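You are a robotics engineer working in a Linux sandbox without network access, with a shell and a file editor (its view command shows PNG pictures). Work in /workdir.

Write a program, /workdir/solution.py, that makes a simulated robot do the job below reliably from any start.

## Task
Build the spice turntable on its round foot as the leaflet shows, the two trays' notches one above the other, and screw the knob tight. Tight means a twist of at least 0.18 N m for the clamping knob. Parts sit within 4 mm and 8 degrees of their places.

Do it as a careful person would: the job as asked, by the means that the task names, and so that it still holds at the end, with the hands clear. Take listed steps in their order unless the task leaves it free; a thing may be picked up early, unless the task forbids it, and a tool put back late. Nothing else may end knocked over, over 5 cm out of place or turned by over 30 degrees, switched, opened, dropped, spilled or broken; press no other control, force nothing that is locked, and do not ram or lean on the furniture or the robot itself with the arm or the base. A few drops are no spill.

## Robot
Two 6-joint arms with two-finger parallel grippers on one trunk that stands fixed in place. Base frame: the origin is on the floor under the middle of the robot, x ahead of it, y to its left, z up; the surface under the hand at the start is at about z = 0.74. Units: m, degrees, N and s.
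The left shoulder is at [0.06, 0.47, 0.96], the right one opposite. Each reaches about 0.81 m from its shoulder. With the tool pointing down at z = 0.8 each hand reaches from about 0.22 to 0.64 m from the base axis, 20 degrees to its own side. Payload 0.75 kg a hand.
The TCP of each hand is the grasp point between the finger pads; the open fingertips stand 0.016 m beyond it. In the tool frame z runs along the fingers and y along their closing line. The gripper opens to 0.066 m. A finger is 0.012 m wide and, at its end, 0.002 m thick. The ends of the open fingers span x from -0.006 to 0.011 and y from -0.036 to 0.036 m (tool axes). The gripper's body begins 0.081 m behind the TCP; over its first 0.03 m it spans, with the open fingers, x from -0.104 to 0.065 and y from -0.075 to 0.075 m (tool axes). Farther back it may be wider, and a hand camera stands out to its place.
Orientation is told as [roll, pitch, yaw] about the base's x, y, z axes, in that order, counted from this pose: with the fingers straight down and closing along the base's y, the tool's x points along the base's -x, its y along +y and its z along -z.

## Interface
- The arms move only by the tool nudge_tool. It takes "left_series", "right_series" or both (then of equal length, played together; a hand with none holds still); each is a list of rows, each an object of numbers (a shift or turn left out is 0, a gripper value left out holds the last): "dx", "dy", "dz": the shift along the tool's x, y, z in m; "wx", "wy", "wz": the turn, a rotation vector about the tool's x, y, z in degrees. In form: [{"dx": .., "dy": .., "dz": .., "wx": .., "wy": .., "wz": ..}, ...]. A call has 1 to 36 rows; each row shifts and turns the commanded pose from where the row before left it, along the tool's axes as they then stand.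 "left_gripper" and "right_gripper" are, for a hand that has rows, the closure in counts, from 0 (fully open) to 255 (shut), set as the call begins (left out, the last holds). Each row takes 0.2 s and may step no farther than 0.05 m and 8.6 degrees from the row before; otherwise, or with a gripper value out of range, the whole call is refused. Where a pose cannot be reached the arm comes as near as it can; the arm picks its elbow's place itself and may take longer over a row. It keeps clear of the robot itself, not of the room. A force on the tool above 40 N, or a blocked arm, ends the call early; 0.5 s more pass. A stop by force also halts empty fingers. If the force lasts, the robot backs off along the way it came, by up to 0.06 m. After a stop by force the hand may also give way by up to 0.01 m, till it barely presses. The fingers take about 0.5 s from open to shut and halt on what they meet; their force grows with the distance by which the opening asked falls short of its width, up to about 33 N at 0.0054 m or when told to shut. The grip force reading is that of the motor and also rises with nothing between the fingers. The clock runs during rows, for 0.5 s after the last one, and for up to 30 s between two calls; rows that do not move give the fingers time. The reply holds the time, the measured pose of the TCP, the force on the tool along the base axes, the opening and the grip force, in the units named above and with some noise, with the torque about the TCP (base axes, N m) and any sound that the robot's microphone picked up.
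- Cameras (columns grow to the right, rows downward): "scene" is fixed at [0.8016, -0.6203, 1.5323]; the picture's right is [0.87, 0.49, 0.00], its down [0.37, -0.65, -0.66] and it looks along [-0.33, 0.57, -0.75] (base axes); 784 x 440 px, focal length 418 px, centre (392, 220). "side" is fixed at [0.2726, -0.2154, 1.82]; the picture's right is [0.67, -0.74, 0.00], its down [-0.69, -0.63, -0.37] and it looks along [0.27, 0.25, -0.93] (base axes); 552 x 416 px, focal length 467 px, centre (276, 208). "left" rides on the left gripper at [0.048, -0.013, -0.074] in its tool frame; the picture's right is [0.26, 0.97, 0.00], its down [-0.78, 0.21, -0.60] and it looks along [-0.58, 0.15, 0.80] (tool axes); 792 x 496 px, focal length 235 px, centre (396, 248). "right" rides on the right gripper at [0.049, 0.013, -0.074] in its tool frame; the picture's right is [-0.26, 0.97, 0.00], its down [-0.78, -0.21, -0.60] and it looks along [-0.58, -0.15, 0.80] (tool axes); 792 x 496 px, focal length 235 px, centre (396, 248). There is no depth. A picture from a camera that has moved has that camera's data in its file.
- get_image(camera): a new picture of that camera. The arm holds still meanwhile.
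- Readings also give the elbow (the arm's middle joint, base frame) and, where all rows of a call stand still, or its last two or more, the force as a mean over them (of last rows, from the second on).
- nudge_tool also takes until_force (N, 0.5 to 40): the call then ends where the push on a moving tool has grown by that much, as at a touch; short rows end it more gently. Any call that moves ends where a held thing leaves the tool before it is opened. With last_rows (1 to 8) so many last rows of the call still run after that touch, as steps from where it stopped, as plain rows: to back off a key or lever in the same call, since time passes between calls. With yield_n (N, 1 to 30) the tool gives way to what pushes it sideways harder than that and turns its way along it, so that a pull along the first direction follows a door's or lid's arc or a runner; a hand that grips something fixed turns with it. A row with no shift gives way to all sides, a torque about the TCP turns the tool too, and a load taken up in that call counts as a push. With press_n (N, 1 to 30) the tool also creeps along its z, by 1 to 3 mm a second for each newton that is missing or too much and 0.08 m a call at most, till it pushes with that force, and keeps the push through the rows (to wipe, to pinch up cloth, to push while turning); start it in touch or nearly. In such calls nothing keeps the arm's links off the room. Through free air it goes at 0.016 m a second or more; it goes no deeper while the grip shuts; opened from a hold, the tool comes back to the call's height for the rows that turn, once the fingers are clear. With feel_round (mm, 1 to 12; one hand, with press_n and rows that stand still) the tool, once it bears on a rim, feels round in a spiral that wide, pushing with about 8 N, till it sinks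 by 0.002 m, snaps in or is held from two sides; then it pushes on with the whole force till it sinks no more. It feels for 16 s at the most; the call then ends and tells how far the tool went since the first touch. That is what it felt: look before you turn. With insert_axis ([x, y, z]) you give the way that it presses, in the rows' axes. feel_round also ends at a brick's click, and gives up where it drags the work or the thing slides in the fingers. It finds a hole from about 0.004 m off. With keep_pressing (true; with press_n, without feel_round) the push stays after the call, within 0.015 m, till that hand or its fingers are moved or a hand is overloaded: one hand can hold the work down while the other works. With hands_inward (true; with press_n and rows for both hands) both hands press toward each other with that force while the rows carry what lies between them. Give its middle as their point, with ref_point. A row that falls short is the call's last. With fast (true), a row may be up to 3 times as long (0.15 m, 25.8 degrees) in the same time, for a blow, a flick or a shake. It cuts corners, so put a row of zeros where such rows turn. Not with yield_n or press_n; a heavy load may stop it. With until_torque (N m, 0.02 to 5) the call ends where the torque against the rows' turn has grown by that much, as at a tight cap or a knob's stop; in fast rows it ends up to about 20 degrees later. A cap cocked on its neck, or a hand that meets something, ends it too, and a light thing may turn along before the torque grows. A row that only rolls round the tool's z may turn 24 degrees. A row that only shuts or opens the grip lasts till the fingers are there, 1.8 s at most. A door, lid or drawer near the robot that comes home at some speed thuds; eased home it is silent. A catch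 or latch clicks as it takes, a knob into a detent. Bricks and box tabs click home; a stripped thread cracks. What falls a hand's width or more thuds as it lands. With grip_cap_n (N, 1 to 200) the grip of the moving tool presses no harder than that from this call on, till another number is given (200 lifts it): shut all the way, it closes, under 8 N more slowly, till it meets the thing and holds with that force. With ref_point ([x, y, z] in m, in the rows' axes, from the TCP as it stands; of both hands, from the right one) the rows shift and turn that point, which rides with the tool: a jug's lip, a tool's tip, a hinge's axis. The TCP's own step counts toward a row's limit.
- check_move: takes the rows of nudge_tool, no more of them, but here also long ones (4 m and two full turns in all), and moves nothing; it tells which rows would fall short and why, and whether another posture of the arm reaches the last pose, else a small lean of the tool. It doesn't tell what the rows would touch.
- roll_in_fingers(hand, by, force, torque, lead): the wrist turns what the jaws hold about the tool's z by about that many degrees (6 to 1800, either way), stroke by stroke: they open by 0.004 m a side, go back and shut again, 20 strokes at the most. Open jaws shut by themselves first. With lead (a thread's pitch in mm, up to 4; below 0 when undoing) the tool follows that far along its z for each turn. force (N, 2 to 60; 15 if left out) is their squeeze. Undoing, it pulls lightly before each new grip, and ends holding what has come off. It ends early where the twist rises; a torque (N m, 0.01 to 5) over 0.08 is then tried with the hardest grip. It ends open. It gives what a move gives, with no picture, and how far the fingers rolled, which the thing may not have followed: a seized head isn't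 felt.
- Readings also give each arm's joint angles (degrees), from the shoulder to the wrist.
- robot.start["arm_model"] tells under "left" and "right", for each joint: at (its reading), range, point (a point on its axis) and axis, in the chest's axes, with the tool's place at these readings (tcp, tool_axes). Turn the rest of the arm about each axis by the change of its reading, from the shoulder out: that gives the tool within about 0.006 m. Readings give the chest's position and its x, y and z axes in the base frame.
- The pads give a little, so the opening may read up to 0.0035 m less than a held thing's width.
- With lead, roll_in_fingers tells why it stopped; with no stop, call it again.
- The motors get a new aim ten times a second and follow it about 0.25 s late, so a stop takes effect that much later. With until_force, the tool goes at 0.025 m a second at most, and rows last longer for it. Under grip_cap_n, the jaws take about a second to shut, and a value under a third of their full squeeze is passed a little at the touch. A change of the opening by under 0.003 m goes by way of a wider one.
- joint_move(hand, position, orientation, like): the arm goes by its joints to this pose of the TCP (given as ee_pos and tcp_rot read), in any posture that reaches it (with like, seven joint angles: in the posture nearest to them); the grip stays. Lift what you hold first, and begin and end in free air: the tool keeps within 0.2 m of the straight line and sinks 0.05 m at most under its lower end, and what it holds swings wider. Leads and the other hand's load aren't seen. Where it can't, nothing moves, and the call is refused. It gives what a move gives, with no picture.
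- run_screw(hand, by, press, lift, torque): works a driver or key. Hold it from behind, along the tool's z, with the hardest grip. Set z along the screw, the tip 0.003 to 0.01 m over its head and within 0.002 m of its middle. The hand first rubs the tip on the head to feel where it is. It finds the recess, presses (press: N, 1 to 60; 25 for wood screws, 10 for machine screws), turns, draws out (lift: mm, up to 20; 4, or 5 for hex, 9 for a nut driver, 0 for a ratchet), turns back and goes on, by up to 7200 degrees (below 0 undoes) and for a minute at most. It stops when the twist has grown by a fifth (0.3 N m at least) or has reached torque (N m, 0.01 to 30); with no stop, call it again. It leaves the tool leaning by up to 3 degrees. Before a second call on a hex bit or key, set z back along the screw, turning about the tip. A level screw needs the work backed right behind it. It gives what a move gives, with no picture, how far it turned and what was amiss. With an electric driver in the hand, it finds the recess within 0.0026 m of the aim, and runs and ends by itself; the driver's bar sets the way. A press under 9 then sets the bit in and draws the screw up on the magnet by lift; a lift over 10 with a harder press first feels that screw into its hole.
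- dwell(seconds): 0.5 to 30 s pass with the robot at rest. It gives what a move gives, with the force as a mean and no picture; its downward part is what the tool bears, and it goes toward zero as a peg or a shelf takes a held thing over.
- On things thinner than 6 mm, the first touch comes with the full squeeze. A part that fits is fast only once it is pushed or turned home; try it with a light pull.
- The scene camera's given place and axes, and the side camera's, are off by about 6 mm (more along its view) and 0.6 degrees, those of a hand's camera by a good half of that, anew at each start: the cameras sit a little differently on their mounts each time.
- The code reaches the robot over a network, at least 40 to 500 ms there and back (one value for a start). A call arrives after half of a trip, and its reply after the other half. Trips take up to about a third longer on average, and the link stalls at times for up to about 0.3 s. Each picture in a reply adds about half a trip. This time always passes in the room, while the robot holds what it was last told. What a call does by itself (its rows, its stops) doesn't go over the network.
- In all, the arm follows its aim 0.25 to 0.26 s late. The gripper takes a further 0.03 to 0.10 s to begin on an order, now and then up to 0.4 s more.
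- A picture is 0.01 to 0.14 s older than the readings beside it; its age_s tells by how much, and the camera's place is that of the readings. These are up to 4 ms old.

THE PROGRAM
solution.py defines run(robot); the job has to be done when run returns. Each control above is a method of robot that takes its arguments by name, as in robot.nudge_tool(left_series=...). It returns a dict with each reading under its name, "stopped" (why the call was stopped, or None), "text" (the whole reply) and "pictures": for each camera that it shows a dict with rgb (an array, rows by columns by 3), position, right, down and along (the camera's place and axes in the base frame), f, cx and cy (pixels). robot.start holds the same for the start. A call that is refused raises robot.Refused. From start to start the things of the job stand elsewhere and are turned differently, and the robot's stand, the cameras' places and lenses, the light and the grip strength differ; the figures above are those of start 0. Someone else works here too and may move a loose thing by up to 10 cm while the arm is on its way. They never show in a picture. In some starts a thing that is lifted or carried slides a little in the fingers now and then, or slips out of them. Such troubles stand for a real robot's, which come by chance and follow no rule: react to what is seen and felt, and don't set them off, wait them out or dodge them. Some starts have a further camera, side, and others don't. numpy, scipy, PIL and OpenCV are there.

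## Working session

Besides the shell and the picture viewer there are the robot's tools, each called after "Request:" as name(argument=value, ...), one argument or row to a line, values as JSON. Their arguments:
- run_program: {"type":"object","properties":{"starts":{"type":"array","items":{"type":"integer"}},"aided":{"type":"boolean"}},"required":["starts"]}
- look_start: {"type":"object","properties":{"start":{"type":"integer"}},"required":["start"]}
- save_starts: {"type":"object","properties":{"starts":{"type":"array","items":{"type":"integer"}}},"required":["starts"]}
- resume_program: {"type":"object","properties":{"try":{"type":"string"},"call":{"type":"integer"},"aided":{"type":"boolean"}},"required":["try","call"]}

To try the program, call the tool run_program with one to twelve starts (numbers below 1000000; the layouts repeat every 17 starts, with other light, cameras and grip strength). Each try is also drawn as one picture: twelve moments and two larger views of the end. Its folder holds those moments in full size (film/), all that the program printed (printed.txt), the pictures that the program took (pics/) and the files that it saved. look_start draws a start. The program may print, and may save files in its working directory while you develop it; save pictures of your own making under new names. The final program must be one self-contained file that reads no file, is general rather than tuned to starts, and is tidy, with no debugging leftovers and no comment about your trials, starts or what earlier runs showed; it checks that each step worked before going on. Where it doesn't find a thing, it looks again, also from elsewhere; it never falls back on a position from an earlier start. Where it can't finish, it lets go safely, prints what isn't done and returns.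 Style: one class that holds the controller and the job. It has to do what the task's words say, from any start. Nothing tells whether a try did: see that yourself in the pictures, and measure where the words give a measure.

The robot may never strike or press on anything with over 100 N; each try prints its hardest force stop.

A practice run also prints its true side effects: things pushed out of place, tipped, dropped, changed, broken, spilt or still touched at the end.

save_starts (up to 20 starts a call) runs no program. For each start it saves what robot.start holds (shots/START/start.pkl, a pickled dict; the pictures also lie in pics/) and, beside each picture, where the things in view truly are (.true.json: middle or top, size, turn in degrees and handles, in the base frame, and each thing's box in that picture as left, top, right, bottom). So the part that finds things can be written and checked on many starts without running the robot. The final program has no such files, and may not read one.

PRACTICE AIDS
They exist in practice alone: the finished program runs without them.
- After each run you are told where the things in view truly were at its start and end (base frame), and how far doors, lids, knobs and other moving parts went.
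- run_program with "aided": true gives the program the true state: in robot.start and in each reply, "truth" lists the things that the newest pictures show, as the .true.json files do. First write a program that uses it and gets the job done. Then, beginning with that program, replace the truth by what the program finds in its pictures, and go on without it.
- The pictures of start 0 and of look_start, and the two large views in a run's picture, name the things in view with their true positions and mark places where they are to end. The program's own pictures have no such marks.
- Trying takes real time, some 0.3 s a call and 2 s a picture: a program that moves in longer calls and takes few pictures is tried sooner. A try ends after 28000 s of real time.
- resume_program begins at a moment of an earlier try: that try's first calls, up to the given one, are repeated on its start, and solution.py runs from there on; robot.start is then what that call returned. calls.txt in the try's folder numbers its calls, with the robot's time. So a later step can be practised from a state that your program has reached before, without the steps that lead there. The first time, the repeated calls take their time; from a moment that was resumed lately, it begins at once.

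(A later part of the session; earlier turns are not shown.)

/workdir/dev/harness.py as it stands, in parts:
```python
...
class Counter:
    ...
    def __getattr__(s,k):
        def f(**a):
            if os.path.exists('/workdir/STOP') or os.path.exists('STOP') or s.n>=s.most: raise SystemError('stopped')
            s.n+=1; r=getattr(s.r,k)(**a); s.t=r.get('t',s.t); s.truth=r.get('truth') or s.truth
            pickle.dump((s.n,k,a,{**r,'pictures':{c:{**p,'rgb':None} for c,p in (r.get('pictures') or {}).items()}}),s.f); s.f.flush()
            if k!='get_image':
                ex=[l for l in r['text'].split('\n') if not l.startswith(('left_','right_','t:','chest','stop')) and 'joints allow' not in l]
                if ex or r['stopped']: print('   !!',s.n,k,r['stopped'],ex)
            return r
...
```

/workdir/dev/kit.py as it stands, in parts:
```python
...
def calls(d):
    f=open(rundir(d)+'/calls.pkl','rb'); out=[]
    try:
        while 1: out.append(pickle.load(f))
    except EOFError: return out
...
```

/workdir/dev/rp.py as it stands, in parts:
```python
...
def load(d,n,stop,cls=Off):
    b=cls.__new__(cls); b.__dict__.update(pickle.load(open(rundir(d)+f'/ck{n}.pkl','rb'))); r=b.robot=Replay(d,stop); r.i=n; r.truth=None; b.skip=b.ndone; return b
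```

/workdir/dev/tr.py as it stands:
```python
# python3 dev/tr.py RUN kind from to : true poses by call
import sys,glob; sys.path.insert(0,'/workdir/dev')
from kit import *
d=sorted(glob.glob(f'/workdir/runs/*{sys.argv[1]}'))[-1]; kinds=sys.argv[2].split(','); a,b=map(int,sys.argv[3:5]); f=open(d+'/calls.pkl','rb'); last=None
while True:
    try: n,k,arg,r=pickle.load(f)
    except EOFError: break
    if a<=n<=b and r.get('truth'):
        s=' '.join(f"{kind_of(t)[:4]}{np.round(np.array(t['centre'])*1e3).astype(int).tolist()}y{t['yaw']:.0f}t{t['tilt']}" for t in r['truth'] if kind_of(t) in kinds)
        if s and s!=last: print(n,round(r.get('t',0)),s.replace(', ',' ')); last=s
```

```bash
cd /workdir && cat src/70_stack.py
```

```text
    # ------------------------------------------------------------ turning the stack

    def built(self, *kinds):
        """The parts of some kinds that are in their places, from the bottom up."""
        return sorted((thing for thing in self.all_of(*kinds) if thing.built), key=lambda thing: self.pose(thing)[2, 3])

    def plan_spin(self, angle):
        """The easiest arm and grasp for turning the stack on its bearing, or None."""
        plans, axis = [], upright(self.pose(*self.built("pole")))
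        for arm, thing in product(self.arms, self.built("pole") + self.built("support", "tray", "tube", "collar")[-1:]):
            ways = self.ways_to_take(arm, thing, PARTS[thing.kind].width * MM + 0.009, 22 * DEG)
            if ways:
                grasps, holds, costs = ways
                turns = axis @ turn(Z, np.linspace(0, angle, 9))[:, None] @ inverse(axis)
                postures = self.solve(arm, turns @ self.pose(thing) @ holds)
                costs = 0.5 * costs + strain(postures).max(0)
                costs[np.abs(np.diff(postures, axis=0)).max((0, 2)) > 1.2] = np.inf
                k = costs.argmin()
                plans.append(Record(cost=costs[k], arm=arm, thing=thing, grasp=grasps[k]))
        return cheapest(plans)

    def spin(self, plan, angle):
        arm, (pole,) = plan.arm, self.built("pole")
        self.close_on(plan)
        axis = upright(self.pose(pole))
        turns = axis @ turn(Z, np.linspace(0, angle, int(abs(angle) / (6 * DEG)) + 2)) @ inverse(axis)
        path = self.solve(arm, turns @ self.pose(arm.hand))
        self.drive(arm, path[1:] + arm.joints - path[0], free=False)
        self.assume(pole, pole.parent, turns[-1] @ axis, doubt(0.3, 0.2, 1, 8))
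        self.back_off(arm)
        self.watch()

    def turn_to_suit(self, planner, easy):
        """A planner's plan. Where that is not easy, the stack is first turned to a better heading."""
        plan = planner(np.inf)
        for pole in self.built("pole") * 2:
            limit, step, choice = plan.cost - 1 if plan else np.inf, pole.step, None
            for angle in np.array([40, -40, 80, -80, 120, -120, 160, -160]) * DEG:
                if limit > easy - 1:
                    pole.step = step @ turn(Z, angle)
                    option, pole.step = planner(limit), step
                    grasp = option and self.plan_spin(angle)
                    if grasp:
                        limit, choice = option.cost, (grasp, angle)
            if not choice:
                break
            self.spin(*choice)
            plan = planner(np.inf)
        return plan

    # ------------------------------------------------------------ the foot

    def in_the_way(self, plan):
        """The things that the foot or the hand would meet on the way to a site, or that the trays would cover."""
        way = between(self.pose(plan.thing), plan.goal, 20)
        tools = np.r_[way @ plan.grasp, way[[0, -1]] @ plan.grasp @ shift(-0.04 * Z)]
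        hand = np.concatenate(self.arm_balls(plan.arm, self.solve(plan.arm, tools), OPEN))
        rim = np.concatenate(carry(way, np.r_[circle(70, 8), circle(35, 8, 12)] * MM))
        balls, result = np.r_[hand, np.c_[rim, np.zeros(len(rim))]], []
        for thing in self.things:
            if thing.known and thing is not plan.thing:
                pose, small = self.pose(thing), thing.kind in SMALL
                gap = np.min(distance(thing.shape, carry(inverse(pose), balls[:, :3])) - balls[:, 3])
                keep_off = (0.085 if thing.kind in ("bearing", "pole") else 0.115) + thing.shape.breadth
                if gap < 0.01 * small or small and norm((pose - plan.goal)[:2, 3]) < keep_off:
                    result.append(thing)
        return result

    def plan_site(self, foot):
        """The arm, grasp and site for the foot that need least clearing."""
        small, plans = [thing for thing in self.all_of(*SMALL) if thing.known], []
        turns, knob = np.arange(-3, 4) * 15 * DEG, self.pose(*self.all_of("knob"))
        for site, gone in product(SITES, (small, [thing for thing in small if thing.kind != "pole"])):
            for thing in gone:
                thing.known = False
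            options = [self.plan_transfer(foot, site @ turn(Z, yaw_of(self.pose(foot)) + turns), np.abs(turns), arms=[arm])
                       for arm in self.arms]
            for thing in gone:
                thing.known = True
            for plan in filter(None, options):
                plan.clear = self.in_the_way(plan)
                plan.cost += 20 * abs(site[1, 3]) + 2 * (site[1, 3] * knob[1, 3] < 0)
                plan.cost += sum(2 + 10 * thing.shape.height if thing.kind in SMALL else 30 for thing in plan.clear)
                plans.append(plan)
        return cheapest(plans)

    def bring_foot(self):
        """Clears the way, and slides the foot, which is too heavy to lift, to where both hands can build."""
        for _ in range(8):
            foot, = self.loose("foot")
            plan = self.plan_site(foot)
            if plan is None:
                raise RuntimeError("the foot is out of reach")
            clear = sorted((thing for thing in plan.clear if thing.kind in SMALL), key=lambda thing: -thing.shape.height)
            if not any(self.put_aside(thing) for thing in clear):
                break
        self.take_hold(plan)
        self.drag(plan.arm, plan.goal)
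        self.release_foot(plan.arm)
        if not self.sees(plan.arm, foot) or norm((self.pose(foot) - plan.goal)[:2, 3]) > 0.015:
            raise RuntimeError("the foot has not come to its site")
        foot.built = True

    def release_foot(self, arm):
        self.sees(arm, arm.held)
        pose = upright(self.pose(arm.held))
        pose[2, 3] = TABLE
        self.let_go(arm, None, pose, doubt(3, 0.2, 0.1, 0.1))

    # ------------------------------------------------------------ putting parts in

    def bring_over(self, arm, anchor, place, within):
        self.make_way(self.other(arm), self.pose(anchor)[:3, 3])
        self.travel(arm, self.posture_near(arm, self.tool_for(arm, shift(0.007 * Z) @ self.pose(anchor) @ place)))
        self.line_up(arm, anchor, place, within)

    def ease_in(self, arm, anchor, seat, entry, radius):
        """Sets the load into a round hole: tipped, its low edge finds the wall, then it is righted."""
        inward = unit((arm.shoulder - self.pose(anchor))[:3, 3] * (1, 1, 0))

        def at(back, height, tip):
            goal = self.pose(anchor) @ seat
            pivot = shift(carry(goal @ inverse(self.in_hand(arm)), self.lowest_point(arm)))
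            return shift(height * Z - back * inward) @ pivot @ turn(np.cross(Z, inward), tip) @ inverse(pivot) @ goal

        tip, back, aside = 8 * DEG, 2.8 * MM, 135 * radius * inward
        self.bring_over(arm, anchor, inverse(self.pose(anchor)) @ at(back, entry + radius * tip + 4 * MM, tip), 0.9 * MM)
        self.guide(arm, (at(back, entry, tip), -2 * Z, 4), (at(0, entry, tip), aside - 2 * Z, 3),
                   (at(0, entry - MM, tip), aside - 2 * Z, 2), (at(0, entry - 3 * MM, 0), 0.7 * aside - 3 * Z, 5),
                   (at(0, entry - 0.01, 0), -Z, 3))
        self.check_depth(arm, at(0, max(entry - 6 * MM, entry / 2), 0))
        self.guide(arm, (at(0, 0, 0), -3 * Z, int(entry / 0.004)), (at(0, 0, 0), -10 * Z, 3))

    def thread(self, arm, pole, seat, entry, drop):
        """Leads the load down the square pole, wiggling it over the pole's shoulder."""
        def at(height, wiggle=0):
            return self.pose(pole) @ shift(max(height, 0) * Z) @ turn(Z, wiggle * DEG) @ seat

        self.bring_over(arm, pole, shift((entry + 0.005) * Z) @ seat, MM)
        self.guide(arm, (at(entry - 0.016), 0 * Z, 5), (at(entry - 0.022, 3), -Z, 3),
                   (at(entry - 0.026, -3), -Z, 3), (at(entry - 0.035), -Z, 3))
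        self.check_depth(arm, at(max(entry - 0.028, 5 * MM)))
        self.guide(arm, (at(drop + 0.005), -Z, int((entry - drop) / 0.008)), (at(drop), -2 * Z, 3))

    def slot_in(self, arm, tray, seat):
        """Slides a divider down between the tray's guides."""
        self.bring_over(arm, tray, shift(0.026 * Z) @ seat, MM)
        self.line_up(arm, tray, shift(0.014 * Z) @ seat, 0.8 * MM)
        goal = self.pose(tray) @ seat
        self.guide(arm, (shift(0.006 * Z) @ goal, -Z, 4), (goal, -3 * Z, 3))

    def start_thread(self, arm, pole, seat):
        """Sets the knob on the stud and turns it till the thread has it."""
        seats = seat @ alike("knob")
        poses = shift(0.02 * Z) @ self.pose(pole) @ seats @ turn(Z, -np.arange(0, 201, 10) * DEG)[:, None]
        strains = np.maximum.accumulate(strain(self.solve(arm, self.tool_for(arm, poses))))
        seat = seats[np.argmin(np.minimum(strains, 3).mean(0) + strains[0])]
        self.bring_over(arm, pole, shift(0.01 * Z) @ seat, 0.7 * MM)
        self.guide(arm, (self.pose(pole) @ shift(MM * Z) @ seat, -3 * Z, 6))
        poses = self.pose(arm.held) @ turn(Z, -np.arange(0, 201, 5) * DEG)
        reached = np.isfinite(np.cumsum(strain(self.solve(arm, shift(0.02 * Z) @ self.tool_for(arm, poses)))))
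        self.guide(arm, *[(pose, -3 * Z, 1) for pose in poses[:max(reached.sum(), 1)]])

    def check_depth(self, arm, pose):
        """Raises unless the load has come down as far as a pose, and not beside it."""
        miss = carry(self.pose(arm.hand) - self.tool_for(arm, pose), self.lowest_point(arm))
        if miss[2] > 0 or norm(miss[:2]) > 6 * MM:
            raise RuntimeError(f"the {arm.held.kind} has not gone in")

    def goals(self, step, anchor):
        """The poses in which a step's part is in its place."""
        ways = alike({"pole": "foot", "tray": "pole"}.get(step.kind, step.kind))
        if step.kind == "tray" and self.built("tray"):
            heading = yaw_of(inverse(self.pose(anchor)) @ self.pose(*self.built("tray")))
            ways = turn(Z, [heading - wrap(heading, np.pi / 2)])
        return self.pose(anchor) @ step.seat @ ways

    def plan_step(self, step, anchor, limit):
        goals = self.goals(step, anchor)
        costs = 0.5 * np.abs(wrap(yaw_of(goals) - 45 * DEG)) * (step.name == "lower tray")
        return cheapest(self.plan_transfer(thing, goals, costs, step.entry, step.drop, limit)
                        for thing in self.all_of(step.kind) if thing.known and not thing.built)

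    def prepare(self, step, anchor):
        """A plan for a step. A part that lies awkwardly is first stood up or handed over, or its neighbour is moved."""
        tried, easy = [], 4 if step.kind in ("tray", "divider") else np.inf
        while True:
            things = self.loose(step.kind)
            plan = self.turn_to_suit(partial(self.plan_step, step, anchor), easy)
            if plan and (plan.cost < 6 or easy < np.inf):
                return plan
            remedies = [(self.put_aside, thing) for thing in things]
            if not plan:
                remedies += [(self.hand_over, thing) for thing in things]
                remedies += [(self.put_aside, other) for other, thing in product(self.all_of(*SMALL[1:]), things)
                             if other.known and not other.built and norm((self.pose(other) - self.pose(thing))[:2, 3]) < 0.15]
            for remedy, thing in remedies:
                if (remedy, thing) not in tried and remedy(thing):
                    tried.append((remedy, thing))
                    break
            else:
                if not plan:
                    raise RuntimeError(f"there is no way to take the {step.name}")
                return plan

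    def insert(self, step, anchor, plan, seat):
        """Brings the load into its place, and makes sure of that while still holding it."""
        arm = plan.arm
        if step.anchor == "foot":
            self.ease_in(arm, anchor, seat, step.entry, 0.022 if step.kind == "bearing" else 0.01)
        elif step.anchor == "tray":
            self.slot_in(arm, anchor, seat)
        elif step.kind == "knob":
            self.start_thread(arm, anchor, seat)
        else:
            self.thread(arm, anchor, seat, step.entry, plan.drop)
        self.guide(arm, (self.pose(plan.thing), -Z, 2))
        self.watch()
        self.check_depth(arm, shift((plan.drop + 3 * MM + min(step.entry / 8, 7 * MM)) * Z) @ self.pose(anchor) @ seat)

    def sits(self, step, anchor):
        """Tells whether a part has been seen in a step's place, and counts it as built in if so."""
        for thing in self.all_of(step.kind):
            goals = self.goals(step, anchor)
            errors = inverse(goals) @ self.pose(thing)
            k = norm(to_twist(errors)[:, 3:], axis=1).argmin()
            middle = thing.shape.middle
            if (thing.known and not thing.built and all(thing is not arm.held for arm in self.arms)
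                    and norm(errors[k, :3, 3] if step.kind == "pole" else carry(errors[k], middle) - middle) < 3 * MM
                    and tilt_of(errors[k]) < 7 * DEG and abs(yaw_of(errors[k])) < 30 * DEG):
                self.assume(thing, anchor, self.pose(thing) if step.kind == "pole" else goals[k], SEAT_PLAY)
                thing.built = True
                return True
        return False

    def install(self, step):
        """Does one step of the leaflet, and sees that the part sits."""
        anchor = self.built(step.anchor)[-1]
        self.loose(step.kind)
        if self.sits(step, anchor):
            return
        plan = self.prepare(step, anchor)
        arm, thing, seat = plan.arm, plan.thing, inverse(self.pose(anchor)) @ plan.goal
        self.pick(plan)
        try:
            self.insert(step, anchor, plan, seat)
        except RuntimeError:
            # What slips out right over its place may well land in it.
            if arm.width > arm.least_width or norm((self.pose(thing) - plan.goal)[:2, 3]) > 0.02:
                raise
        self.let_go(arm, anchor, self.pose(anchor) @ seat, doubt(0.8, 2.5 + 0.2 * plan.drop / MM, 1.5, 3))
        if not self.sees(arm, thing):
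            self.forget(thing)
        if not self.sits(step, anchor):
            raise RuntimeError(f"the {step.name} is not seen in its place")

    # ------------------------------------------------------------ tightening

    def plan_brace(self, limit):
        """Which hand stops the upper tray with shut fingers in its notch, and how, while the other turns the knob."""
        tray, plans = self.pose(self.built("tray")[-1]), []
        aside, radius, lean = np.array(list(product((0, -10), (0.085, 0.075), (70, 60)))).T
        stops = (shift(np.outer(radius, X) + (0, -0.024, 0.01)) @ turn(Z, aside * DEG) @ turn(Y, lean * DEG)
                 @ POINTING_DOWN @ shift(-PINCH))
        for arm in self.arms:
            postures = self.solve(arm, tray @ stops)
            balls = self.arm_balls(arm, postures, 0)
            local = carry(inverse(tray), balls[..., :3])
            swept = (np.maximum(norm(local[..., :2], axis=2) - 0.115, 0.139 - local[..., 2]) - balls[..., 3]).min(1)
            costs = (strain(postures) + strain(self.solve(arm, tray @ stops @ shift(-0.05 * Z))) / 2
                     + self.crowding(self.gaps(balls).min(1) / 2) + self.crowding(swept / 3)
                     + strain(self.solve(self.other(arm), self.over(self.other(arm), carry(tray, 0.1 * Z)))))
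            plans.append(Record(cost=costs.min(), arm=arm, stop=stops[costs.argmin()]))
        return cheapest(plan for plan in plans if plan.cost < limit)

    @staticmethod
    def over(arm, point, roll=0.0):
        """The tool pointing straight down at a point, with the wrist rolled from its middle."""
        ahead = point - arm.shoulder[:3, 3]
        return shift(point) @ turn(Z, np.arctan2(ahead[1], ahead[0]) - roll) @ POINTING_DOWN

    def height_on_pole(self, thing):
        return (inverse(self.pose(thing.parent)) @ self.pose(thing))[2, 3]

    def centre_on(self, arm, knob):
        """Brings the open fingers round the knob, by sight."""
        self.assume(knob, knob.parent, self.pose(knob.parent) @ shift(self.height_on_pole(knob) * Z), doubt(0.3, 2, 0.6, 0))
        if not self.shows([knob], self.watch()):
            raise RuntimeError("the knob is not seen on the pole")
        tool = shift(carry(self.pose(knob), 0.022 * Z)) @ turn(Z, yaw_of(self.pose(arm.hand) @ POINTING_DOWN)) @ POINTING_DOWN
        tool = tool @ shift(-MM * X)
        if (self.pose(arm.hand) - tool)[2, 3] > 0.015:
            self.settle(arm, shift(0.025 * Z) @ tool, within=1.2 * MM, tries=3)
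        self.settle(arm, tool, within=1.2 * MM, tries=3)
        self.relax(arm)

    def stroke(self, arm, knob):
        """Turns the knob as far as the wrist goes or till it is tight. Returns the highest twist felt."""
        self.roll(arm, -160 * DEG - arm.joints[5])
        self.centre_on(arm, knob)
        self.roll(arm, 10 * DEG)
        idle, twists = arm.twist, [0.0]
        self.grip(arm, 0)
        while arm.joints[5] < 145 * DEG and abs(arm.width - 0.0407) < 1.5 * MM and twists[-1] < FIRM_TWIST:
            self.roll(arm, min((50 if twists[-1] < 0.07 else 18) * DEG, 155 * DEG - arm.joints[5]))
            twists.append(arm.twist - idle)
        self.note_stroke(arm, idle, twists)
        self.grip(arm, 0.056)
        return max(twists)

    def note_stroke(self, arm, idle, twists):
        pass

    def tighten(self):
        (knob,), tray, plan = self.built("knob"), self.built("tray")[-1], self.plan_brace(np.inf)
        if plan is None:
            raise RuntimeError("no hand reaches the notch")
        brace, arm = plan.arm, self.other(plan.arm)
        self.make_way(brace, self.pose(knob)[:3, 3])
        self.grip(arm, 0.056)
        self.travel(arm, self.solve(arm, self.over(arm, carry(self.pose(knob), 0.055 * Z))))
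        self.grip(brace, 0)
        self.travel(brace, self.solve(brace, self.pose(tray) @ plan.stop @ shift(-0.05 * Z)))
        self.watch()
        self.settle(brace, self.pose(tray) @ plan.stop, PINCH, 1.5 * MM, 3)
        self.relax(brace)
        for _ in range(14):
            twist = self.stroke(arm, knob)
            if twist >= TIGHT_TWIST and self.height_on_pole(knob) < KNOB_HOME + 4 * MM:
                break
        else:
            raise RuntimeError("the knob does not get tight")
        self.glide(brace, self.pose(brace.hand) @ shift((0, -0.004, -0.06)))
        self.make_way(brace, self.pose(knob)[:3, 3])
        self.back_off(arm)

    def straighten(self):
        """Stands the pole upright in the play of its bearing."""
        (foot, knob), arm = self.built("foot", "knob"), min(self.arms, key=lambda arm: abs(self.pose(arm.hand)[1, 3]))
        for _ in range(5):
            self.watch()
            lean = (self.pose(knob) - self.pose(foot))[:3, 3] * (1, 1, 0)
            self.note_lean(lean)
            if norm(lean) < 2 * MM:
                return
            self.grip(arm, 0.056)
            self.travel(arm, self.solve(arm, self.over(arm, carry(self.pose(knob), 0.055 * Z))))
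            self.centre_on(arm, knob)
            self.grip(arm, 0.038)
            for _ in range(3):
                self.watch()
                self.glide(arm, shift((self.pose(foot) - self.pose(knob))[:3, 3] * (1, 1, 0)) @ self.pose(arm.hand), 2 * MM)
            self.back_off(arm)
        raise RuntimeError("the pole leans")

    def note_lean(self, lean):
        pass
```

```bash
cd /workdir && python3 - <<'E'
import pickle
s=pickle.load(open('runs/034_start35/start.pkl','rb'))
print([k for k in s]); print(s['text'][:1500])
for k,p in s['pictures'].items(): print(k,{a:(b.shape if a=='rgb' else b) for a,b in p.items()})
f=open('runs/034_start35/calls.pkl','rb')
hp=[]
try:
  while 1:
    n,k,a,r=pickle.load(f)
    h=[l for l in r['text'].split('\n') if 'head' in l]
    hp.append(h[0] if h else None)
    if k=='get_image' and a['camera'] not in('left','right'): print(n,a,{c:(p['position'],p['along']) for c,p in r['pictures'].items()})
except EOFError: pass
print(set(hp))
E
sed -i "s/'t:','chest','stop'/'t:','chest','stop','head pan'/" dev/harness.py; grep -v 'head pan' runs/034_start35/out.txt | grep -E '##|!!|Not done|=== real|Error' | cut -c1-220; grep -E '!!' runs/034_start35/out.txt | grep -v 'None' | cut -c1-250
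```

```text
['stopped', 'text', 't', 'left_ee_pos', 'left_tcp_rot', 'left_force', 'left_torque', 'left_width', 'left_finger_force', 'left_joint angles', 'left_elbow', 'right_ee_pos', 'right_tcp_rot', 'right_force', 'right_torque', 'right_width', 'right_finger_force', 'right_joint angles', 'right_elbow', 'chest position', 'chest axes', 'head pan, tilt', 'truth', 'pictures', 'arm_model']
t: 0.0
left_ee_pos: [0.3705, 0.1944, 1.0326]
left_tcp_rot: [0.8, 0.9, -0.1]
left_force: [-0.3, 0.3, -0.1]
left_torque: [-0.04, 0.01, 0.0]
left_width: 0.0659
left_finger_force: 0.1
left_joint angles: [41.6, 11.8, 0.0, 80.0, 0.0, 89.5, 41.5]
left_elbow: [0.1499, 0.391, 1.241]
right_ee_pos: [0.2764, -0.0829, 1.0664]
right_tcp_rot: [-1.1, 0.7, 0.3]
right_force: [-0.2, 0.7, -0.1]
right_torque: [-0.02, -0.03, -0.04]
right_width: 0.0659
right_finger_force: 0.1
right_joint angles: [60.7, 18.3, 0.0, 64.0, 0.1, 99.0, 60.4]
right_elbow: [0.134, -0.3381, 1.2258]
chest position: [0.0001, -0.0001, 0.96]
chest axes: [[1.0, -0.0002, 0.0], [0.0002, 1.0, 0.0], [0.0, 0.0, 1.0]]
head pan, tilt: [10.6, 55.6]
scene {'position': array([-0.1334,  0.0138,  1.49  ]), 'right': array([ 0.1839, -0.9829,  0.    ]), 'down': array([-0.8107, -0.1517, -0.5654]), 'along': array([ 0.5558,  0.104 , -0.8248]), 'f': 325.5, 'cx': 392.0, 'cy': 220.0, 'age_s': 0.045, 'rgb': (440, 784, 3)}
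right {'position': array([ 0.2293, -0.0692,  1.1406]), 'right': array([ 0.2511,  0.9677, -0.02  ]), 'down': array([ 0.7838, -0.1912,  0.5908]), 'along': array([ 0.568 , -0.1641, -0.8066]), 'f': 235.4, 'cx': 396.0, 'cy': 248.0, 'age_s': 0.026, 'rgb': (496, 792, 3)}
left {'position': array([0.323 , 0.18  , 1.1072]), 'right': array([-0.2548,  0.9668,  0.0191]), 'down': array([0.7854, 0.1953, 0.5875]), 'along': array([ 0.5642,  0.1647, -0.8091]), 'f': 235.4, 'cx': 396.0, 'cy': 248.0, 'age_s': 0.041, 'rgb': (496, 792, 3)}
side {'position': array([ 0.773 , -1.1637,  1.6469]), 'right': array([0.9528, 0.3037, 0.    ]), 'down': array([ 0.1848, -0.5798, -0.7936]), 'along': array([-0.241 ,  0.7561, -0.6085]), 'f': 571.5, 'cx': 276.0, 'cy': 208.0, 'age_s': 0.034, 'rgb': (416, 552, 3)}
7 {'camera': 'scene'} {'scene': (array([-0.1334,  0.0138,  1.49  ]), array([ 0.5558,  0.1041, -0.8248]))}
8 {'camera': 'side'} {'side': (array([ 0.773 , -1.1637,  1.6469]), array([-0.241 ,  0.7561, -0.6085]))}
25 {'camera': 'scene'} {'scene': (array([-0.1334,  0.0138,  1.49  ]), array([ 0.5558,  0.1041, -0.8248]))}
26 {'camera': 'side'} {'side': (array([ 0.773 , -1.1637,  1.6469]), array([-0.241 ,  0.7561, -0.6085]))}
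35 {'camera': 'scene'} {'scene': (array([-0.1334,  0.0138,  1.49  ]), array([ 0.5558,  0.1041, -0.8248]))}
36 {'camera': 'side'} {'side': (array([ 0.773 , -1.1637,  1.6469]), array([-0.241 ,  0.7561, -0.6085]))}
94 {'camera': 'scene'} {'scene': (array([-0.1334,  0.0138,  1.49  ]), array([ 0.5558,  0.1041, -0.8248]))}
95 {'camera': 'side'} {'side': (array([ 0.773 , -1.1637,  1.6469]), array([-0.241 ,  0.7561, -0.6085]))}
173 {'camera': 'scene'} {'scene': (array([-0.1334,  0.0138,  1.49  ]), array([ 0.5558,  0.1041, -0.8248]))}
174 {'camera': 'side'} {'side': (array([ 0.773 , -1.1637,  1.6469]), array([-0.241 ,  0.7561, -0.6085]))}
525 {'camera': 'scene'} {'scene': (array([-0.1334,  0.0138,  1.49  ]), array([ 0.5558,  0.1041, -0.8248]))}
526 {'camera': 'side'} {'side': (array([ 0.773 , -1.1637,  1.6469]), array([-0.241 ,  0.7561, -0.6085]))}
600 {'camera': 'scene'} {'scene': (array([-0.1334,  0.0138,  1.49  ]), array([ 0.5558,  0.1041, -0.8248]))}
601 {'camera': 'side'} {'side': (array([ 0.773 , -1.1637,  1.6469]), array([-0.241 ,  0.7561, -0.6085]))}
618 {'camera': 'scene'} {'scene': (array([-0.1334,  0.0138,  1.49  ]), array([ 0.5558,  0.1041, -0.8248]))}
619 {'camera': 'side'} {'side': (array([ 0.773 , -1.1637,  1.6469]), array([-0.241 ,  0.7561, -0.6085]))}
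636 {'camera': 'scene'} {'scene': (array([-0.1334,  0.0138,  1.49  ]), array([ 0.5558,  0.1041, -0.8248]))}
637 {'camera': 'side'} {'side': (array([ 0.773 , -1.1637,  1.6469]), array([-0.241 ,  0.7561, -0.6085]))}
654 {'camera': 'scene'} {'scene': (array([-0.1334,  0.0138,  1.49  ]), array([ 0.5558,  0.1041, -0.8248]))}
655 {'camera': 'side'} {'side': (array([ 0.773 , -1.1637,  1.6469]), array([-0.241 ,  0.7561, -0.6085]))}
672 {'camera': 'scene'} {'scene': (array([-0.1334,  0.0138,  1.49  ]), array([ 0.5558,  0.1041, -0.8248]))}
673 {'camera': 'side'} {'side': (array([ 0.773 , -1.1637,  1.6469]), array([-0.241 ,  0.7561, -0.6085]))}
{'head pan, tilt: [10.6, 55.6]', None}
[8 9s] ## study 11 righ:e4 left:e5 leaf: tray:e6 tray:e4 foot:e4 divi:MISSING divi:MISSING divi:MISSING divi:MISSING pole:MISSING supp:MISSING supp:MISSING tube:MISSING bear:MISSING coll:MISSING knob:MISSING
[26 41s] ## study 111111111111 righ:e3 left:e5 leaf: tray:e5 tray:e4 foot:e4 divi:e3 divi:e3 divi:e4 divi:e4 pole:e3 supp:e3 supp:e4 tube:e3 bear:e3 coll:e3 knob:MISSING
[36 86s] ## study 111111111111111111 righ:e3 left: leaf:e23 tray:e5 tray:e4 foot:e3 divi:e3 divi:e3 divi:e3 divi:e3 pole:e3 supp:e2 supp:e4 tube:e3 bear:e2 coll:e3 knob:e3t40T37
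[85 197s] ### TROUBLE the foot is not where it was ['bring_foot', 'take_hold', 'close_on', 'close_on']
[95 207s] ## study 1111 foot:e4
[166 310s] ### TROUBLE the bearing is not seen in its place ['install']
[174 324s] ## study 1111 bear:e1
[204 364s] ### TROUBLE the bearing has not gone in ['install', 'insert', 'check_depth']
[225 388s] ## seat bearing bear[  0.  -1. 788.]y-159.0t0
[258 433s] ## seat pole pole[  0.   0. 877.]y23.0t0
[292 481s] ## seat lower support supp[  0.   0. 815.]y-157.0t0
[320 530s] ## seat lower tray tray[  0.   0. 841.]y24.0t0
[364 580s] ## seat first divider divi[-27.  55. 851.]y-66.0t1
[400 623s] ## seat second divider divi[-27.  55. 851.]y-66.0t1 divi[-57. -26. 851.]y25.0t1
[432 669s] ## seat tube tube[ -1.  -1. 882.]y114.0t0
[467 715s] ## seat upper support supp[  0.  -1. 815.]y-156.0t0 supp[  0.  -1. 925.]y-66.0t0
[502 763s] ## seat upper tray tray[ -1.  -1. 951.]y26.0t0 tray[ -1.   0. 841.]y25.0t0
[518 791s] ### TROUBLE the right arm was stopped: stopped in row 9 (right hand): the held thing left the tool; the commanded pose is now the measured one ['install', 'insert', 'slot_in', 'bring_over', 'travel', 'drive', 
[526 798s] ## study 1111 divi:e6
[568 848s] ## seat third divider divi[-26.  55. 851.]y-66.0t0 divi[-25.  54. 960.]y-66.0t1 divi[-56. -26. 851.]y25.0t0
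[593 885s] ### TROUBLE the divider is not where it was ['install', 'pick', 'take_hold', 'close_on', 'close_on']
[601 893s] ## study 1111 divi:MISSING
[619 927s] ## study 11111111111111 divi:MISSING
[637 975s] ## study 111111111111111111111111 divi:MISSING
[655 1043s] ## study 1111111111111111111111111111111111 divi:MISSING
[673 1100s] ## study 11111111111111111111111111111111111111111111 divi:e3t67T105
[673 1100s] ### TROUBLE there is no way to take the fourth divider ['install', 'prepare']
### CRASH
    raise RuntimeError(f"there is no way to take the {step.name}")
RuntimeError: there is no way to take the fourth divider
    if s.most_troubles<0: raise SystemError('too many troubles')
SystemError: too many troubles
=== real 1480 cpu 305
   !! 162 nudge_tool stopped in row 17 (left hand): the held thing left the tool; the commanded pose is now the measured one ['head pan, tilt: [10.6, 55.6]']
   !! 518 nudge_tool stopped in row 9 (right hand): the held thing left the tool; the commanded pose is now the measured one ['head pan, tilt: [10.6, 55.6]']
```

```bash
cd /workdir && grep -n "head pan" dev/harness.py | cut -c1-80; python3 dev/tr.py 034_start35 divider 500 600 | cut -c1-260; ./l 034_start35 503 600 | grep -v "head pan" | head -100
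```

```text
12:                ex=[l for l in r['text'].split('\n') if not l.startswith(('le
500 763 divi[280 26 851]y-65t0 divi[425 467 771]y1t0 divi[250 -56 851]y25t0 divi[430 -340 771]y0t0
515 786 divi[280 26 851]y-65t0 divi[425 467 771]y1t0 divi[250 -56 851]y25t0 divi[430 -341 771]y0t0
516 787 divi[280 26 851]y-65t0 divi[425 467 771]y1t0 divi[250 -56 851]y25t0 divi[431 -341 800]y0t1
517 0 divi[280 26 851]y-65t0 divi[425 467 771]y1t0 divi[250 -56 851]y25t0 divi[432 -341 801]y0t1
518 791 divi[280 26 851]y-65t0 divi[425 467 771]y1t0 divi[250 -56 851]y25t0 divi[449 -310 761]y-3t67
538 817 divi[280 26 851]y-65t0 divi[425 467 771]y2t0 divi[250 -56 851]y25t0 divi[449 -310 761]y-3t67
539 818 divi[280 26 851]y-65t0 divi[425 467 800]y1t0 divi[250 -56 851]y25t0 divi[449 -310 761]y-3t67
540 0 divi[280 26 851]y-65t0 divi[425 467 801]y1t0 divi[250 -56 851]y25t0 divi[449 -310 761]y-3t67
541 824 divi[280 26 851]y-65t0 divi[272 47 1029]y-64t1 divi[250 -56 851]y25t0 divi[449 -310 761]y-3t67
543 0 divi[280 26 851]y-65t0 divi[272 46 1029]y-64t1 divi[250 -56 851]y25t0 divi[449 -310 761]y-3t67
544 828 divi[280 26 851]y-65t0 divi[278 27 987]y-63t1 divi[250 -56 851]y25t0 divi[449 -310 761]y-3t67
545 828 divi[280 26 851]y-65t0 divi[277 24 986]y-63t1 divi[250 -56 851]y25t0 divi[449 -310 761]y-3t67
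548 831 divi[280 26 851]y-65t0 divi[278 24 987]y-63t0 divi[250 -56 851]y25t0 divi[449 -310 761]y-3t67
551 833 divi[280 26 851]y-65t0 divi[278 24 977]y-64t0 divi[250 -56 851]y25t0 divi[449 -310 761]y-3t67
552 834 divi[280 26 851]y-65t0 divi[279 25 974]y-63t1 divi[250 -56 851]y25t0 divi[449 -310 761]y-3t67
555 837 divi[280 26 851]y-65t0 divi[280 25 974]y-66t1 divi[250 -56 851]y25t0 divi[449 -310 761]y-3t67
556 838 divi[280 26 851]y-65t0 divi[280 24 975]y-66t1 divi[250 -56 851]y25t0 divi[449 -310 761]y-3t67
557 838 divi[280 26 851]y-65t0 divi[280 26 973]y-66t1 divi[250 -55 851]y25t0 divi[449 -310 761]y-3t67
558 839 divi[280 26 851]y-65t0 divi[280 25 976]y-66t1 divi[250 -56 851]y25t0 divi[449 -310 761]y-3t67
559 840 divi[280 26 851]y-65t0 divi[281 25 973]y-66t1 divi[250 -56 851]y25t0 divi[449 -310 761]y-3t67
560 841 divi[280 26 851]y-65t0 divi[281 26 975]y-66t1 divi[250 -55 851]y25t0 divi[449 -310 761]y-3t67
561 843 divi[280 26 851]y-66t0 divi[281 26 961]y-66t1 divi[250 -55 851]y25t0 divi[449 -310 761]y-3t67
562 844 divi[280 26 851]y-66t0 divi[282 25 961]y-66t1 divi[250 -55 851]y25t0 divi[449 -310 761]y-3t67
565 847 divi[280 26 851]y-66t0 divi[281 25 960]y-66t1 divi[250 -55 851]y25t0 divi[449 -310 761]y-3t67
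583 869 divi[280 26 851]y-66t0 divi[282 25 961]y-66t1 divi[250 -55 851]y25t0 divi[449 -310 761]y-3t67
584 871 divi[253 2 850]y-31t1 divi[251 -2 960]y-26t1 divi[275 -82 851]y60t1 divi[449 -310 761]y-3t67
585 872 divi[253 2 851]y-31t0 divi[253 -2 961]y-27t0 divi[275 -82 851]y60t0 divi[449 -310 761]y-3t67
[503] move l 22 by [15 234.3 -39] err [0 -3 -3.3] 0.8 F [1.8 -2.4 0.2] w 56.2
[506] move r 19 by [104.4 -86.7 -109.3] err [-4.2 3.6 -1.7] 0.9 F [0.9 0 1.6] w 44.9
[507] look right 4 
[507] fit divider 68 [69] [0 0.1 0 0 -0 -0.5]
[508] move r 4 by [17.5 0.3 -38.1] err [-1.2 -1.5 1.5] 0.4 F [-2.1 0.4 1.8] w 44.9
[509] move r 1 by [1.2 1.5 -1.5] err [0.2 -0.8 0.4] 0.5 F [-1.7 -1.2 1.3] w 44.9
[510] look right 3 
[510] fit divider 71 [71] [-0 0 -0 0.1 -0 0.1]
[512] move r 1 by [-1.1 -1 -0.6] err [0.5 0.2 0.4] 0.2 F [2.4 1.7 -2] w 26.9
[513] move r 3 by [10 -0.8 -28.5] err [0.1 1.7 0.4] 0.2 F [-2.3 -1.1 2.3] w 26.9
[514] move r 1 by [-0.1 -1.7 -0.4] err [0.7 -0.2 -0.3] 0.3 F [1.4 1.4 -0.5] w 26.9
[516] move r 4 by [-0 0 30] err [1.1 -0.2 -1.7] 0.1 F [0.6 0.4 -1.9] w 3.9
[517] look right 2 
[517] fit divider 79 [79] [-0.1 -0.3 -0.5 -0.5 -0.1 -0.3]
[518] ### TROUBLE the right arm was stopped: stopped in row 9 (right hand): the held thing left the tool; the commanded pose is now the measured one ['install', 'insert',
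[519] push l 1 by [-0 0 0] err [1.9 -0.4 0] 0.6 F [0 -0.3 1.1] w 65.9
[520] push r 1 by [0 0 0] err [-1.5 -2.6 -3] 0.7 F [2.8 1 0.3] w 0.0
[521] move r 8 by [-37.5 1.4 -87.4] err [-2.6 -5.1 2.6] 0.9 F [0.3 -0.4 1.5] w 0.0
[523] move r 13 by [20.5 -31.7 -2.6] err [-0 -1.3 1.3] 0.4 F [-2.8 -1 0.7] w 0.0
[526] ## study 1111 divi:e6
[526] # take divider left cost 1.3 lean 15 drop 0.0 [0.43 0.46 0.75]
[527] move r 10 by [-153.8 39.1 114.2] err [0.8 0.7 -3.4] 0.4 F [3 1.7 1.3] w 0.0
[530] move l 19 by [99.5 265.6 -105.1] err [0.4 -9.5 -5.2] 0.5 F [0.9 -0.4 0.5] w 44.9
[531] look left 3 
[531] fit divider 80 [80] [-0 0 -0 0 -0 0]
[532] move l 4 by [12.2 10.9 -34.4] err [1.8 -2.1 -0.5] 0.5 F [-2.6 0.1 0.5] w 44.9
[533] move l 1 by [-1.8 2.1 0.5] err [0.8 -0.8 -0.1] 0.3 F [1.9 -1.2 -0.9] w 44.9
[534] look left 3 
[534] fit divider 73 [72] [0 0.1 0 0.1 -0.1 0]
[536] move l 3 by [7.7 0.4 -28.9] err [2.2 -0.2 0.5] 0.6 F [-2.2 1.3 0.2] w 26.9
[537] move l 1 by [-2.2 0.2 -0.5] err [0.3 -0.2 -0.3] 0.3 F [2.1 0.1 -1.1] w 26.9
[539] move l 4 by [0 0 30] err [0.5 -0.2 -1.1] 0.3 F [0 0.8 -2.3] w 3.9
[540] look left 3 divi19
[540] fit divider 78 [78] [0.4 -0.5 -0.2 -0 -0 -0]
[541] move l 23 by [-153.4 -433.1 225.1] err [-2.3 12.2 4.2] 1.2 F [-1.2 2.5 -0.2] w 3.9
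[542] look left 3 
[543] look right 5 
[543] fit stack 70 [-0.2 0.2 -0.1 -0 -0 0.5]
[543] fit divider 83 [82, 81] [0.7 -0.7 -1.3 -0.2 -0.2 0.1]
[544] move l 5 by [6.8 -22 -42.6] err [-0.6 2.2 0.3] 0.9 F [-0.6 1.4 -0.1] w 3.9
[545] move l 1 by [0.6 -2.2 -0.3] err [-1.4 -0.4 -0.2] 0.1 F [0.4 -0.1 1.4] w 3.9
[546] look left 2 
[547] look right 5 
[547] fit stack 71 [-0.1 0.1 0.1 0 0.1 0.1]
[547] fit divider 84 [83, 80] [0.7 -0.6 -1.3 -0.3 -0 -0.1]
[548] move l 1 by [1 0.3 -0.1] err [-0.5 -0.2 0.9] 0.3 F [1.2 -4.2 -0.4] w 3.9
[548] # lined divider vision error [0.1 0.1 0.5 -0.8]
[549] look left 2 
[550] look right 5 
[550] fit stack 71 [-0 -0 0.1 -0 0.1 -0.3]
[550] fit divider 83 [82, 81] [0.6 -0.7 -1 -0.3 -0.2 0.1]
[551] move l 2 by [0.5 0.2 -12.5] err [-0.4 -0.6 2.7] 0.4 F [0.7 -0.3 0.9] w 3.9
[552] move l 1 by [0.4 0.6 -2.7] err [0.5 -0 -0.3] 0.1 F [0.6 0.6 0.4] w 3.9
[553] look left 2 
[554] look right 5 
[554] fit stack 68 [0 -0.1 -0 0 0 -1]
[554] fit divider 79 [80, 58] [0.4 -0.6 -1.2 -0.4 -0.5 0]
[555] move l 1 by [1.9 1 -0.1] err [-0.8 -0.8 -0.4] 0.3 F [-1.2 3.4 -0.4] w 3.9
[556] move l 1 by [0.8 0.8 0.4] err [-0.7 -1.3 0.7] 0.4 F [-1.2 3.6 -0.7] w 3.9
[557] move l 1 by [0.7 1.3 -0.7] err [-0 0.6 -1.4] 0.3 F [1.7 -1.5 2] w 3.9
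[558] move l 1 by [0 -0.6 1.4] err [-0.4 -0.4 1.6] 0.1 F [-0.8 2.1 -0.8] w 3.9
[559] move l 1 by [0.4 0.4 -1.6] err [0.9 -0.2 -1] 0.1 F [2 -3.5 -0.2] w 3.9
[560] move l 1 by [-0.9 0.2 1] err [0.4 0.3 0.8] 0.2 F [-0.5 0.5 -2.1] w 3.9
[560] # lined divider vision error [0.3 -0.3 0.5 2.1]
[561] push l 7 by [-1.1 1 -19.2] err [0.9 -1.3 5.7] 0.8 F [-0.3 2.1 6.5] w 3.9
[562] push l 2 by [-0.2 0.4 -1.5] err [0.8 -1 1.4] 0.6 F [1.2 -2 0.5] w 3.9
[563] look left 2 leaf44
[564] look right 5 
[564] fit stack 68 [-0 -0.1 -0.1 -0.1 -0.2 0.8]
[564] fit divider 86 [86, 55] [0.2 -0.9 -2.6 -0.6 -1.5 0.5]
[566] move l 3 by [-3.1 8.1 33.9] err [0.2 0.1 -3.7] 0.2 F [-0.4 -0.6 -0.7] w 26.9
[567] look left 3 leaf0
[568] look right 5 
[568] fit stack 70 [0.1 -0 -0.1 0 -0.1 -0.9]
[568] fit divider 72 [71, 74] [1.5 0.4 0 0.1 -0.9 0.1]
[568] ## seat third divider divi[-26 55 851]y-66.0t0 divi[-25 54 960]y-66.0t1 divi[-56 -26 851]y25.0t0
[568] === done third divider cpu 186
[568] # spin 40
[568] # take tray right cost 0.3 lean 20 drop [0.31 -0.03 0.94]
[569] move l 11 by [25.7 167.3 -45.3] err [-1.2 -2.7 0.4] 0.4 F [1.5 -2 -0.3] w 26.9
[572] move r 11 by [-6.6 206.8 73.2] err [2.2 -3 -1.5] 0.4 F [-2 -2.1 -1.4] w 55.8
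[573] look left 5 
[574] look right 5 divi7
[574] fit stack 72 [0.4 -0.1 0.2 -0.1 -0.2 0.1]
[575] move r 4 by [3 14 -37.1] err [1.4 -1.4 2.4] 0.5 F [0.7 0.1 1.3] w 55.8
[576] move r 1 by [-1.4 1.4 -2.4] err [0.6 -1.1 -0.4] 0.4 F [0.4 0.8 0.4] w 55.8
[577] look left 5 knob38
[578] look right 5 divi0
[578] fit stack 76 [0.1 -0 -0 -0 0.1 0.2]
[579] move r 3 by [3.6 10.2 -27.2] err [0.3 -1.1 0.3] 0.3 F [0.3 0.6 1.3] w 55.8
[580] move r 1 by [-0.3 1.1 -0.3] err [1 -0 0.4] 0.4 F [-0.5 -1 0.4] w 55.8
[581] move r 1 by [-1 0 -0.4] err [1 0 0.4] 0.4 F [-0.9 -1.3 -1.1] w 55.8
[582] move r 1 by [-1 -0 -0.4] err [-0.8 -0.4 0.1] 0.3 F [-0.7 -2.3 -0.1] w 55.8
[584] push r 7 by [-0.2 -0.4 0] err [0.3 0.4 0.1] 0.5 F [-1.3 -3.2 1] w 33.1
[586] move r 3 by [4.3 -11 32.9] err [0.1 0.2 -2.9] 0.3 F [0.1 0.3 -1.6] w 56.2
[587] look left 5 
[588] look right 2 
[588] fit stack 72 [0.1 0.3 -0.2 -0.4 0 -4.6]
[588] # take divider left cost 3.2 lean -30 drop 0.0 [0.43 0.47 0.75]
[589] move r 12 by [-3.1 -218.9 -35] err [-4.1 3.5 0.7] 0.7 F [2.1 1.5 0.7] w 56.2
```

```bash
cd /workdir && ./l 034_start36 62 125 | grep -v "offer" | head -90; python3 dev/tr.py 034_start36 foot 70 160 | cut -c1-100 | tr '\n' ';'
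```

```text
[62] move r 20 by [253.5 233.7 48.9] err [1.2 -3 2.1] 0.4 F [-3.6 -3.7 0.4] w 66.0
[63] look right 9 
[63] fit foot 90 [90] [0 0 -0 0.1 0 0.2]
[64] move r 4 by [11.4 12.8 -40.3] err [1.5 -0.4 2.2] 0.2 F [-4.7 -3.7 0.7] w 66.0
[65] move r 1 by [-1.5 0.4 -2.2] err [1.5 0.6 2.1] 0.2 F [3.3 3.3 -0.7] w 66.0
[66] move r 1 by [-1.5 -0.6 -2.1] err [0.8 0.1 0.8] 0.1 F [3.4 3 -0.7] w 66.0
[67] look right 9 tray14
[67] fit foot 88 [88] [0 0.1 -0 0 0 0.2]
[68] move r 3 by [13.4 9.9 -24.8] err [-0.9 2.1 -0.5] 0.3 F [-6 -5.4 1.5] w 66.0
[69] move r 1 by [0.9 -2.1 0.5] err [-1.3 1.7 -1.9] 0.5 F [5.2 4.9 -1.5] w 66.0
[70] move r 1 by [1.3 -1.7 1.9] err [-1.6 0.1 -5.8] 0.7 F [7.4 4.9 -1.4] w 66.0
[71] move r 1 by [1.6 -0.1 5.8] err [-1.3 -0.1 -2.5] 0.4 F [6.2 5 -1.5] w 66.0
[73] push r 3 by [-14.9 -0.7 0] err [0.9 -9.2 1] 1.6 F [13 9.9 -3.3] w 56.1
[74] push r 4 by [-15.8 8.5 -1] err [7.2 -13.7 1.6] 2.3 F [11.5 6.2 -3.3] w 56.1
[75] push r 6 by [-22.1 13 -1.6] err [11.1 -16.4 2.3] 3.4 F [12.6 4.9 -9.8] w 56.1
[76] push r 7 by [-26 15.7 -2.3] err [13.2 -17.2 3.6] 4.1 F [11 2.8 -8] w 56.1
[77] push r 7 by [-28.1 16.5 -3.6] err [11.6 -13.4 3.4] 4.5 F [9.3 -1.2 -6.8] w 56.1
[78] push r 6 by [-26.5 12.7 -3.4] err [6.8 -7.4 3.6] 4.5 F [9.8 1.3 -8.8] w 56.4
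[79] push r 5 by [-21.7 6.6 -3.6] err [1.6 -1.4 4.2] 4.1 F [9.6 0.3 -8.6] w 56.4
[80] push r 4 by [-16.5 0.7 -4.2] err [0.3 2.1 6.6] 3.9 F [8 1.9 -7] w 56.4
[81] push r 4 by [-15.2 -2.8 -6.6] err [1.2 3.2 8.1] 3.8 F [8.5 2.5 -8.8] w 56.1
[82] push r 4 by [-16.1 -3.9 -8.1] err [0.1 4.3 10.2] 3.4 F [8.7 2.3 -8.4] w 56.1
[83] ### TROUBLE the foot has slipped out ['bring_foot', 'drag', 'glide', 'drive', 'drive', 'play']
 !! 84 nudge_tool stopped in row 1 (right hand): the held thing left the tool; the commanded pose is now the measured one []
[84] ### TROUBLE the left arm was stopped: stopped in row 1 (right hand): the held thing left the tool; the commanded pose is now the measured one ['recover', 'relax', 'd
[85] push l 1 by [-0 0 0] err [-0.9 0.5 1.8] 0.1 F [2 0.1 -0.5] w 66.0
[86] push r 1 by [0 -0 -0] err [-25.3 17.4 5.8] 1.9 F [-1.2 -0.8 -0.9] w 0.0
[87] move r 8 by [-25.4 -38.1 91.4] err [-22.4 22.8 8.8] 1.8 F [-0.7 -0.7 -2.8] w 0.0
[89] move r 14 by [69.8 -58.5 -8.8] err [-12.7 10.9 2.6] 0.4 F [4 4.6 -1.5] w 0.0
[92] ## study 1111 foot:e4
[92] # take foot left cost 1.0 lean 20 drop 0.0 [0.46 0 0.74]
[93] move r 17 by [-53.4 -349.6 150.5] err [-0.4 8.7 9.7] 0.6 F [2 0.9 0.9] w 0.0
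[96] move l 19 by [105.8 -380.9 -197.6] err [1.9 6.5 8.1] 0.8 F [-3 3.5 0.3] w 66.0
[97] look left 9 foot2
[97] fit foot 2 [2] [-0 0 0 0 0 0]
[97] ### TROUBLE the foot is not where it was ['bring_foot', 'take_hold', 'close_on', 'close_on']
[98] push l 1 by [-0 -0 0] err [-0.6 0.3 -0.1] 0.3 F [-1.3 1.7 -0.2] w 66.0
[99] push r 1 by [0 0 -0] err [-1 0.3 -0.1] 0.4 F [-0.6 0.5 -0.1] w 66.0
[100] move l 9 by [5.1 33.3 33] err [0.4 0.6 2] 0.3 F [-4.4 3.2 0.2] w 66.0
[102] move l 14 by [-45.5 -38.8 -2.4] err [-0.1 0.5 -2.3] 0.1 F [1.6 -3.7 0.4] w 66.0
[105] ## study 1111 foot:e4
[105] # take foot right cost 1.3 lean 25 drop 0.0 [0.53 -0.01 0.74]
[106] move l 18 by [-61.7 378 155.6] err [-4.3 -3.4 -1.4] 0.6 F [2.8 -0.1 1] w 66.0
[108] move r 20 by [172.5 364.5 -206.8] err [-1.9 -7.1 -4.6] 0.8 F [-3.1 -3 0.6] w 66.0
[109] look right 10 
[109] fit foot 91 [91] [-0 0 -0 0 0 -0]
[110] move r 4 by [12 16.2 -34.4] err [-0.7 -1.6 -1.8] 0.4 F [-2.6 -4.8 0.3] w 66.0
[111] move r 1 by [0.7 1.6 1.8] err [0.3 -0.7 -1.4] 0.3 F [-2.9 -4.6 0.8] w 66.0
[112] look right 7 
[112] fit foot 95 [95] [-0 0.1 0 -0 0 -0]
[113] move r 3 by [10.1 7.8 -25.5] err [-3.1 1.3 -0.2] 0.5 F [-5.6 -5.2 0.9] w 66.0
[114] move r 1 by [3.1 -1.3 0.2] err [-0.2 1.5 0.6] 0.3 F [-3.6 -2.8 1] w 66.0
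[115] move r 1 by [0.2 -1.5 -0.6] err [-0.6 0.6 -2.1] 0.3 F [3.9 4.6 -0.4] w 66.0
[116] move r 1 by [0.6 -0.6 2.1] err [-0.1 -1.2 -3.6] 0.3 F [3.4 3.9 -1.5] w 66.0
[118] push r 3 by [-14.2 -1.2 0] err [1.8 -7.9 2.7] 1.7 F [9.6 9.3 -9.4] w 57.0
[119] push r 4 by [-15.9 6.7 -2.7] err [9.1 -10.6 4.9] 2.0 F [11.5 7.5 -8.7] w 56.4
[120] push r 6 by [-23.2 9.4 -4.9] err [13.6 -13.3 7] 2.6 F [11.2 4.2 -7.6] w 56.1
[121] push r 7 by [-27.7 12 -7] err [15.5 -14.5 9.1] 3.4 F [11.9 3.6 -7.4] w 56.1
[122] push r 7 by [-29.6 13.3 -9.1] err [12.5 -13.4 10.9] 4.1 F [8.8 -2.5 -4.4] w 54.6
 !! 123 nudge_tool stopped in row 6 (right hand): the held thing left the tool; the commanded pose is now the measured one []
[123] ### TROUBLE the right arm was stopped: stopped in row 6 (right hand): the held thing left the tool; the commanded pose is now the measured one ['bring_foot', 'drag'
[124] push l 1 by [0 0 -0] err [0.5 -0.2 -0.1] 0.2 F [1.4 0 1.7] w 66.0
[125] push r 1 by [0 -0 0] err [-15.7 24.1 38.8] 1.8 F [-0.4 -0.2 -1.6] w 0.0
70 204 foot[607 -18 763]y167t0;72 207 foot[606 -18 763]y167t0;73 209 foot[594 -27 763]y170t0;74 210 foot[586 -32 763]y169t0;75 213 foot[575 -35 763]y168t0;76 215 foot[563 -37 763]y167t0;77 218 foot[547 -33 763]y165t0;78 220 foot[528 -28 763]y164t0;79 222 foot[508 -22 763]y164t0;80 224 foot[494 -18 763]y164t0;81 226 foot[481 -17 763]y163t0;82 228 foot[466 -15 763]y163t0;83 230 foot[460 -3 763]y158t0;84 232 foot[461 -1 763]y158t0;96 261 foot[468 -2 763]y157t0;97 0 foot[535 -12 763]y158t0;117 304 foot[535 -13 763]y158t0;118 306 foot[525 -20 763]y161t0;119 308 foot[520 -23 763]y164t0;120 310 foot[512 -26 763]y164t0;121 313 foot[501 -28 763]y163t0;122 316 foot[487 -27 763]y159t0;123 318 foot[489 -18 763]y157t0;146 361 foot[489 -19 763]y157t0;147 362 foot[478 -28 763]y156t0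;148 364 foot[472 -33 763]y154t0;149 367 foot[462 -36 763]y150t0;150 369 foot[443 -29 763]y148t0;151 371 foot[432 -30 763]y141t0;152 373 foot[420 -26 763]y134t0;153 376 foot[407 -21 763]y126t0;154 378 foot[406 -10 763]y122t0;
```

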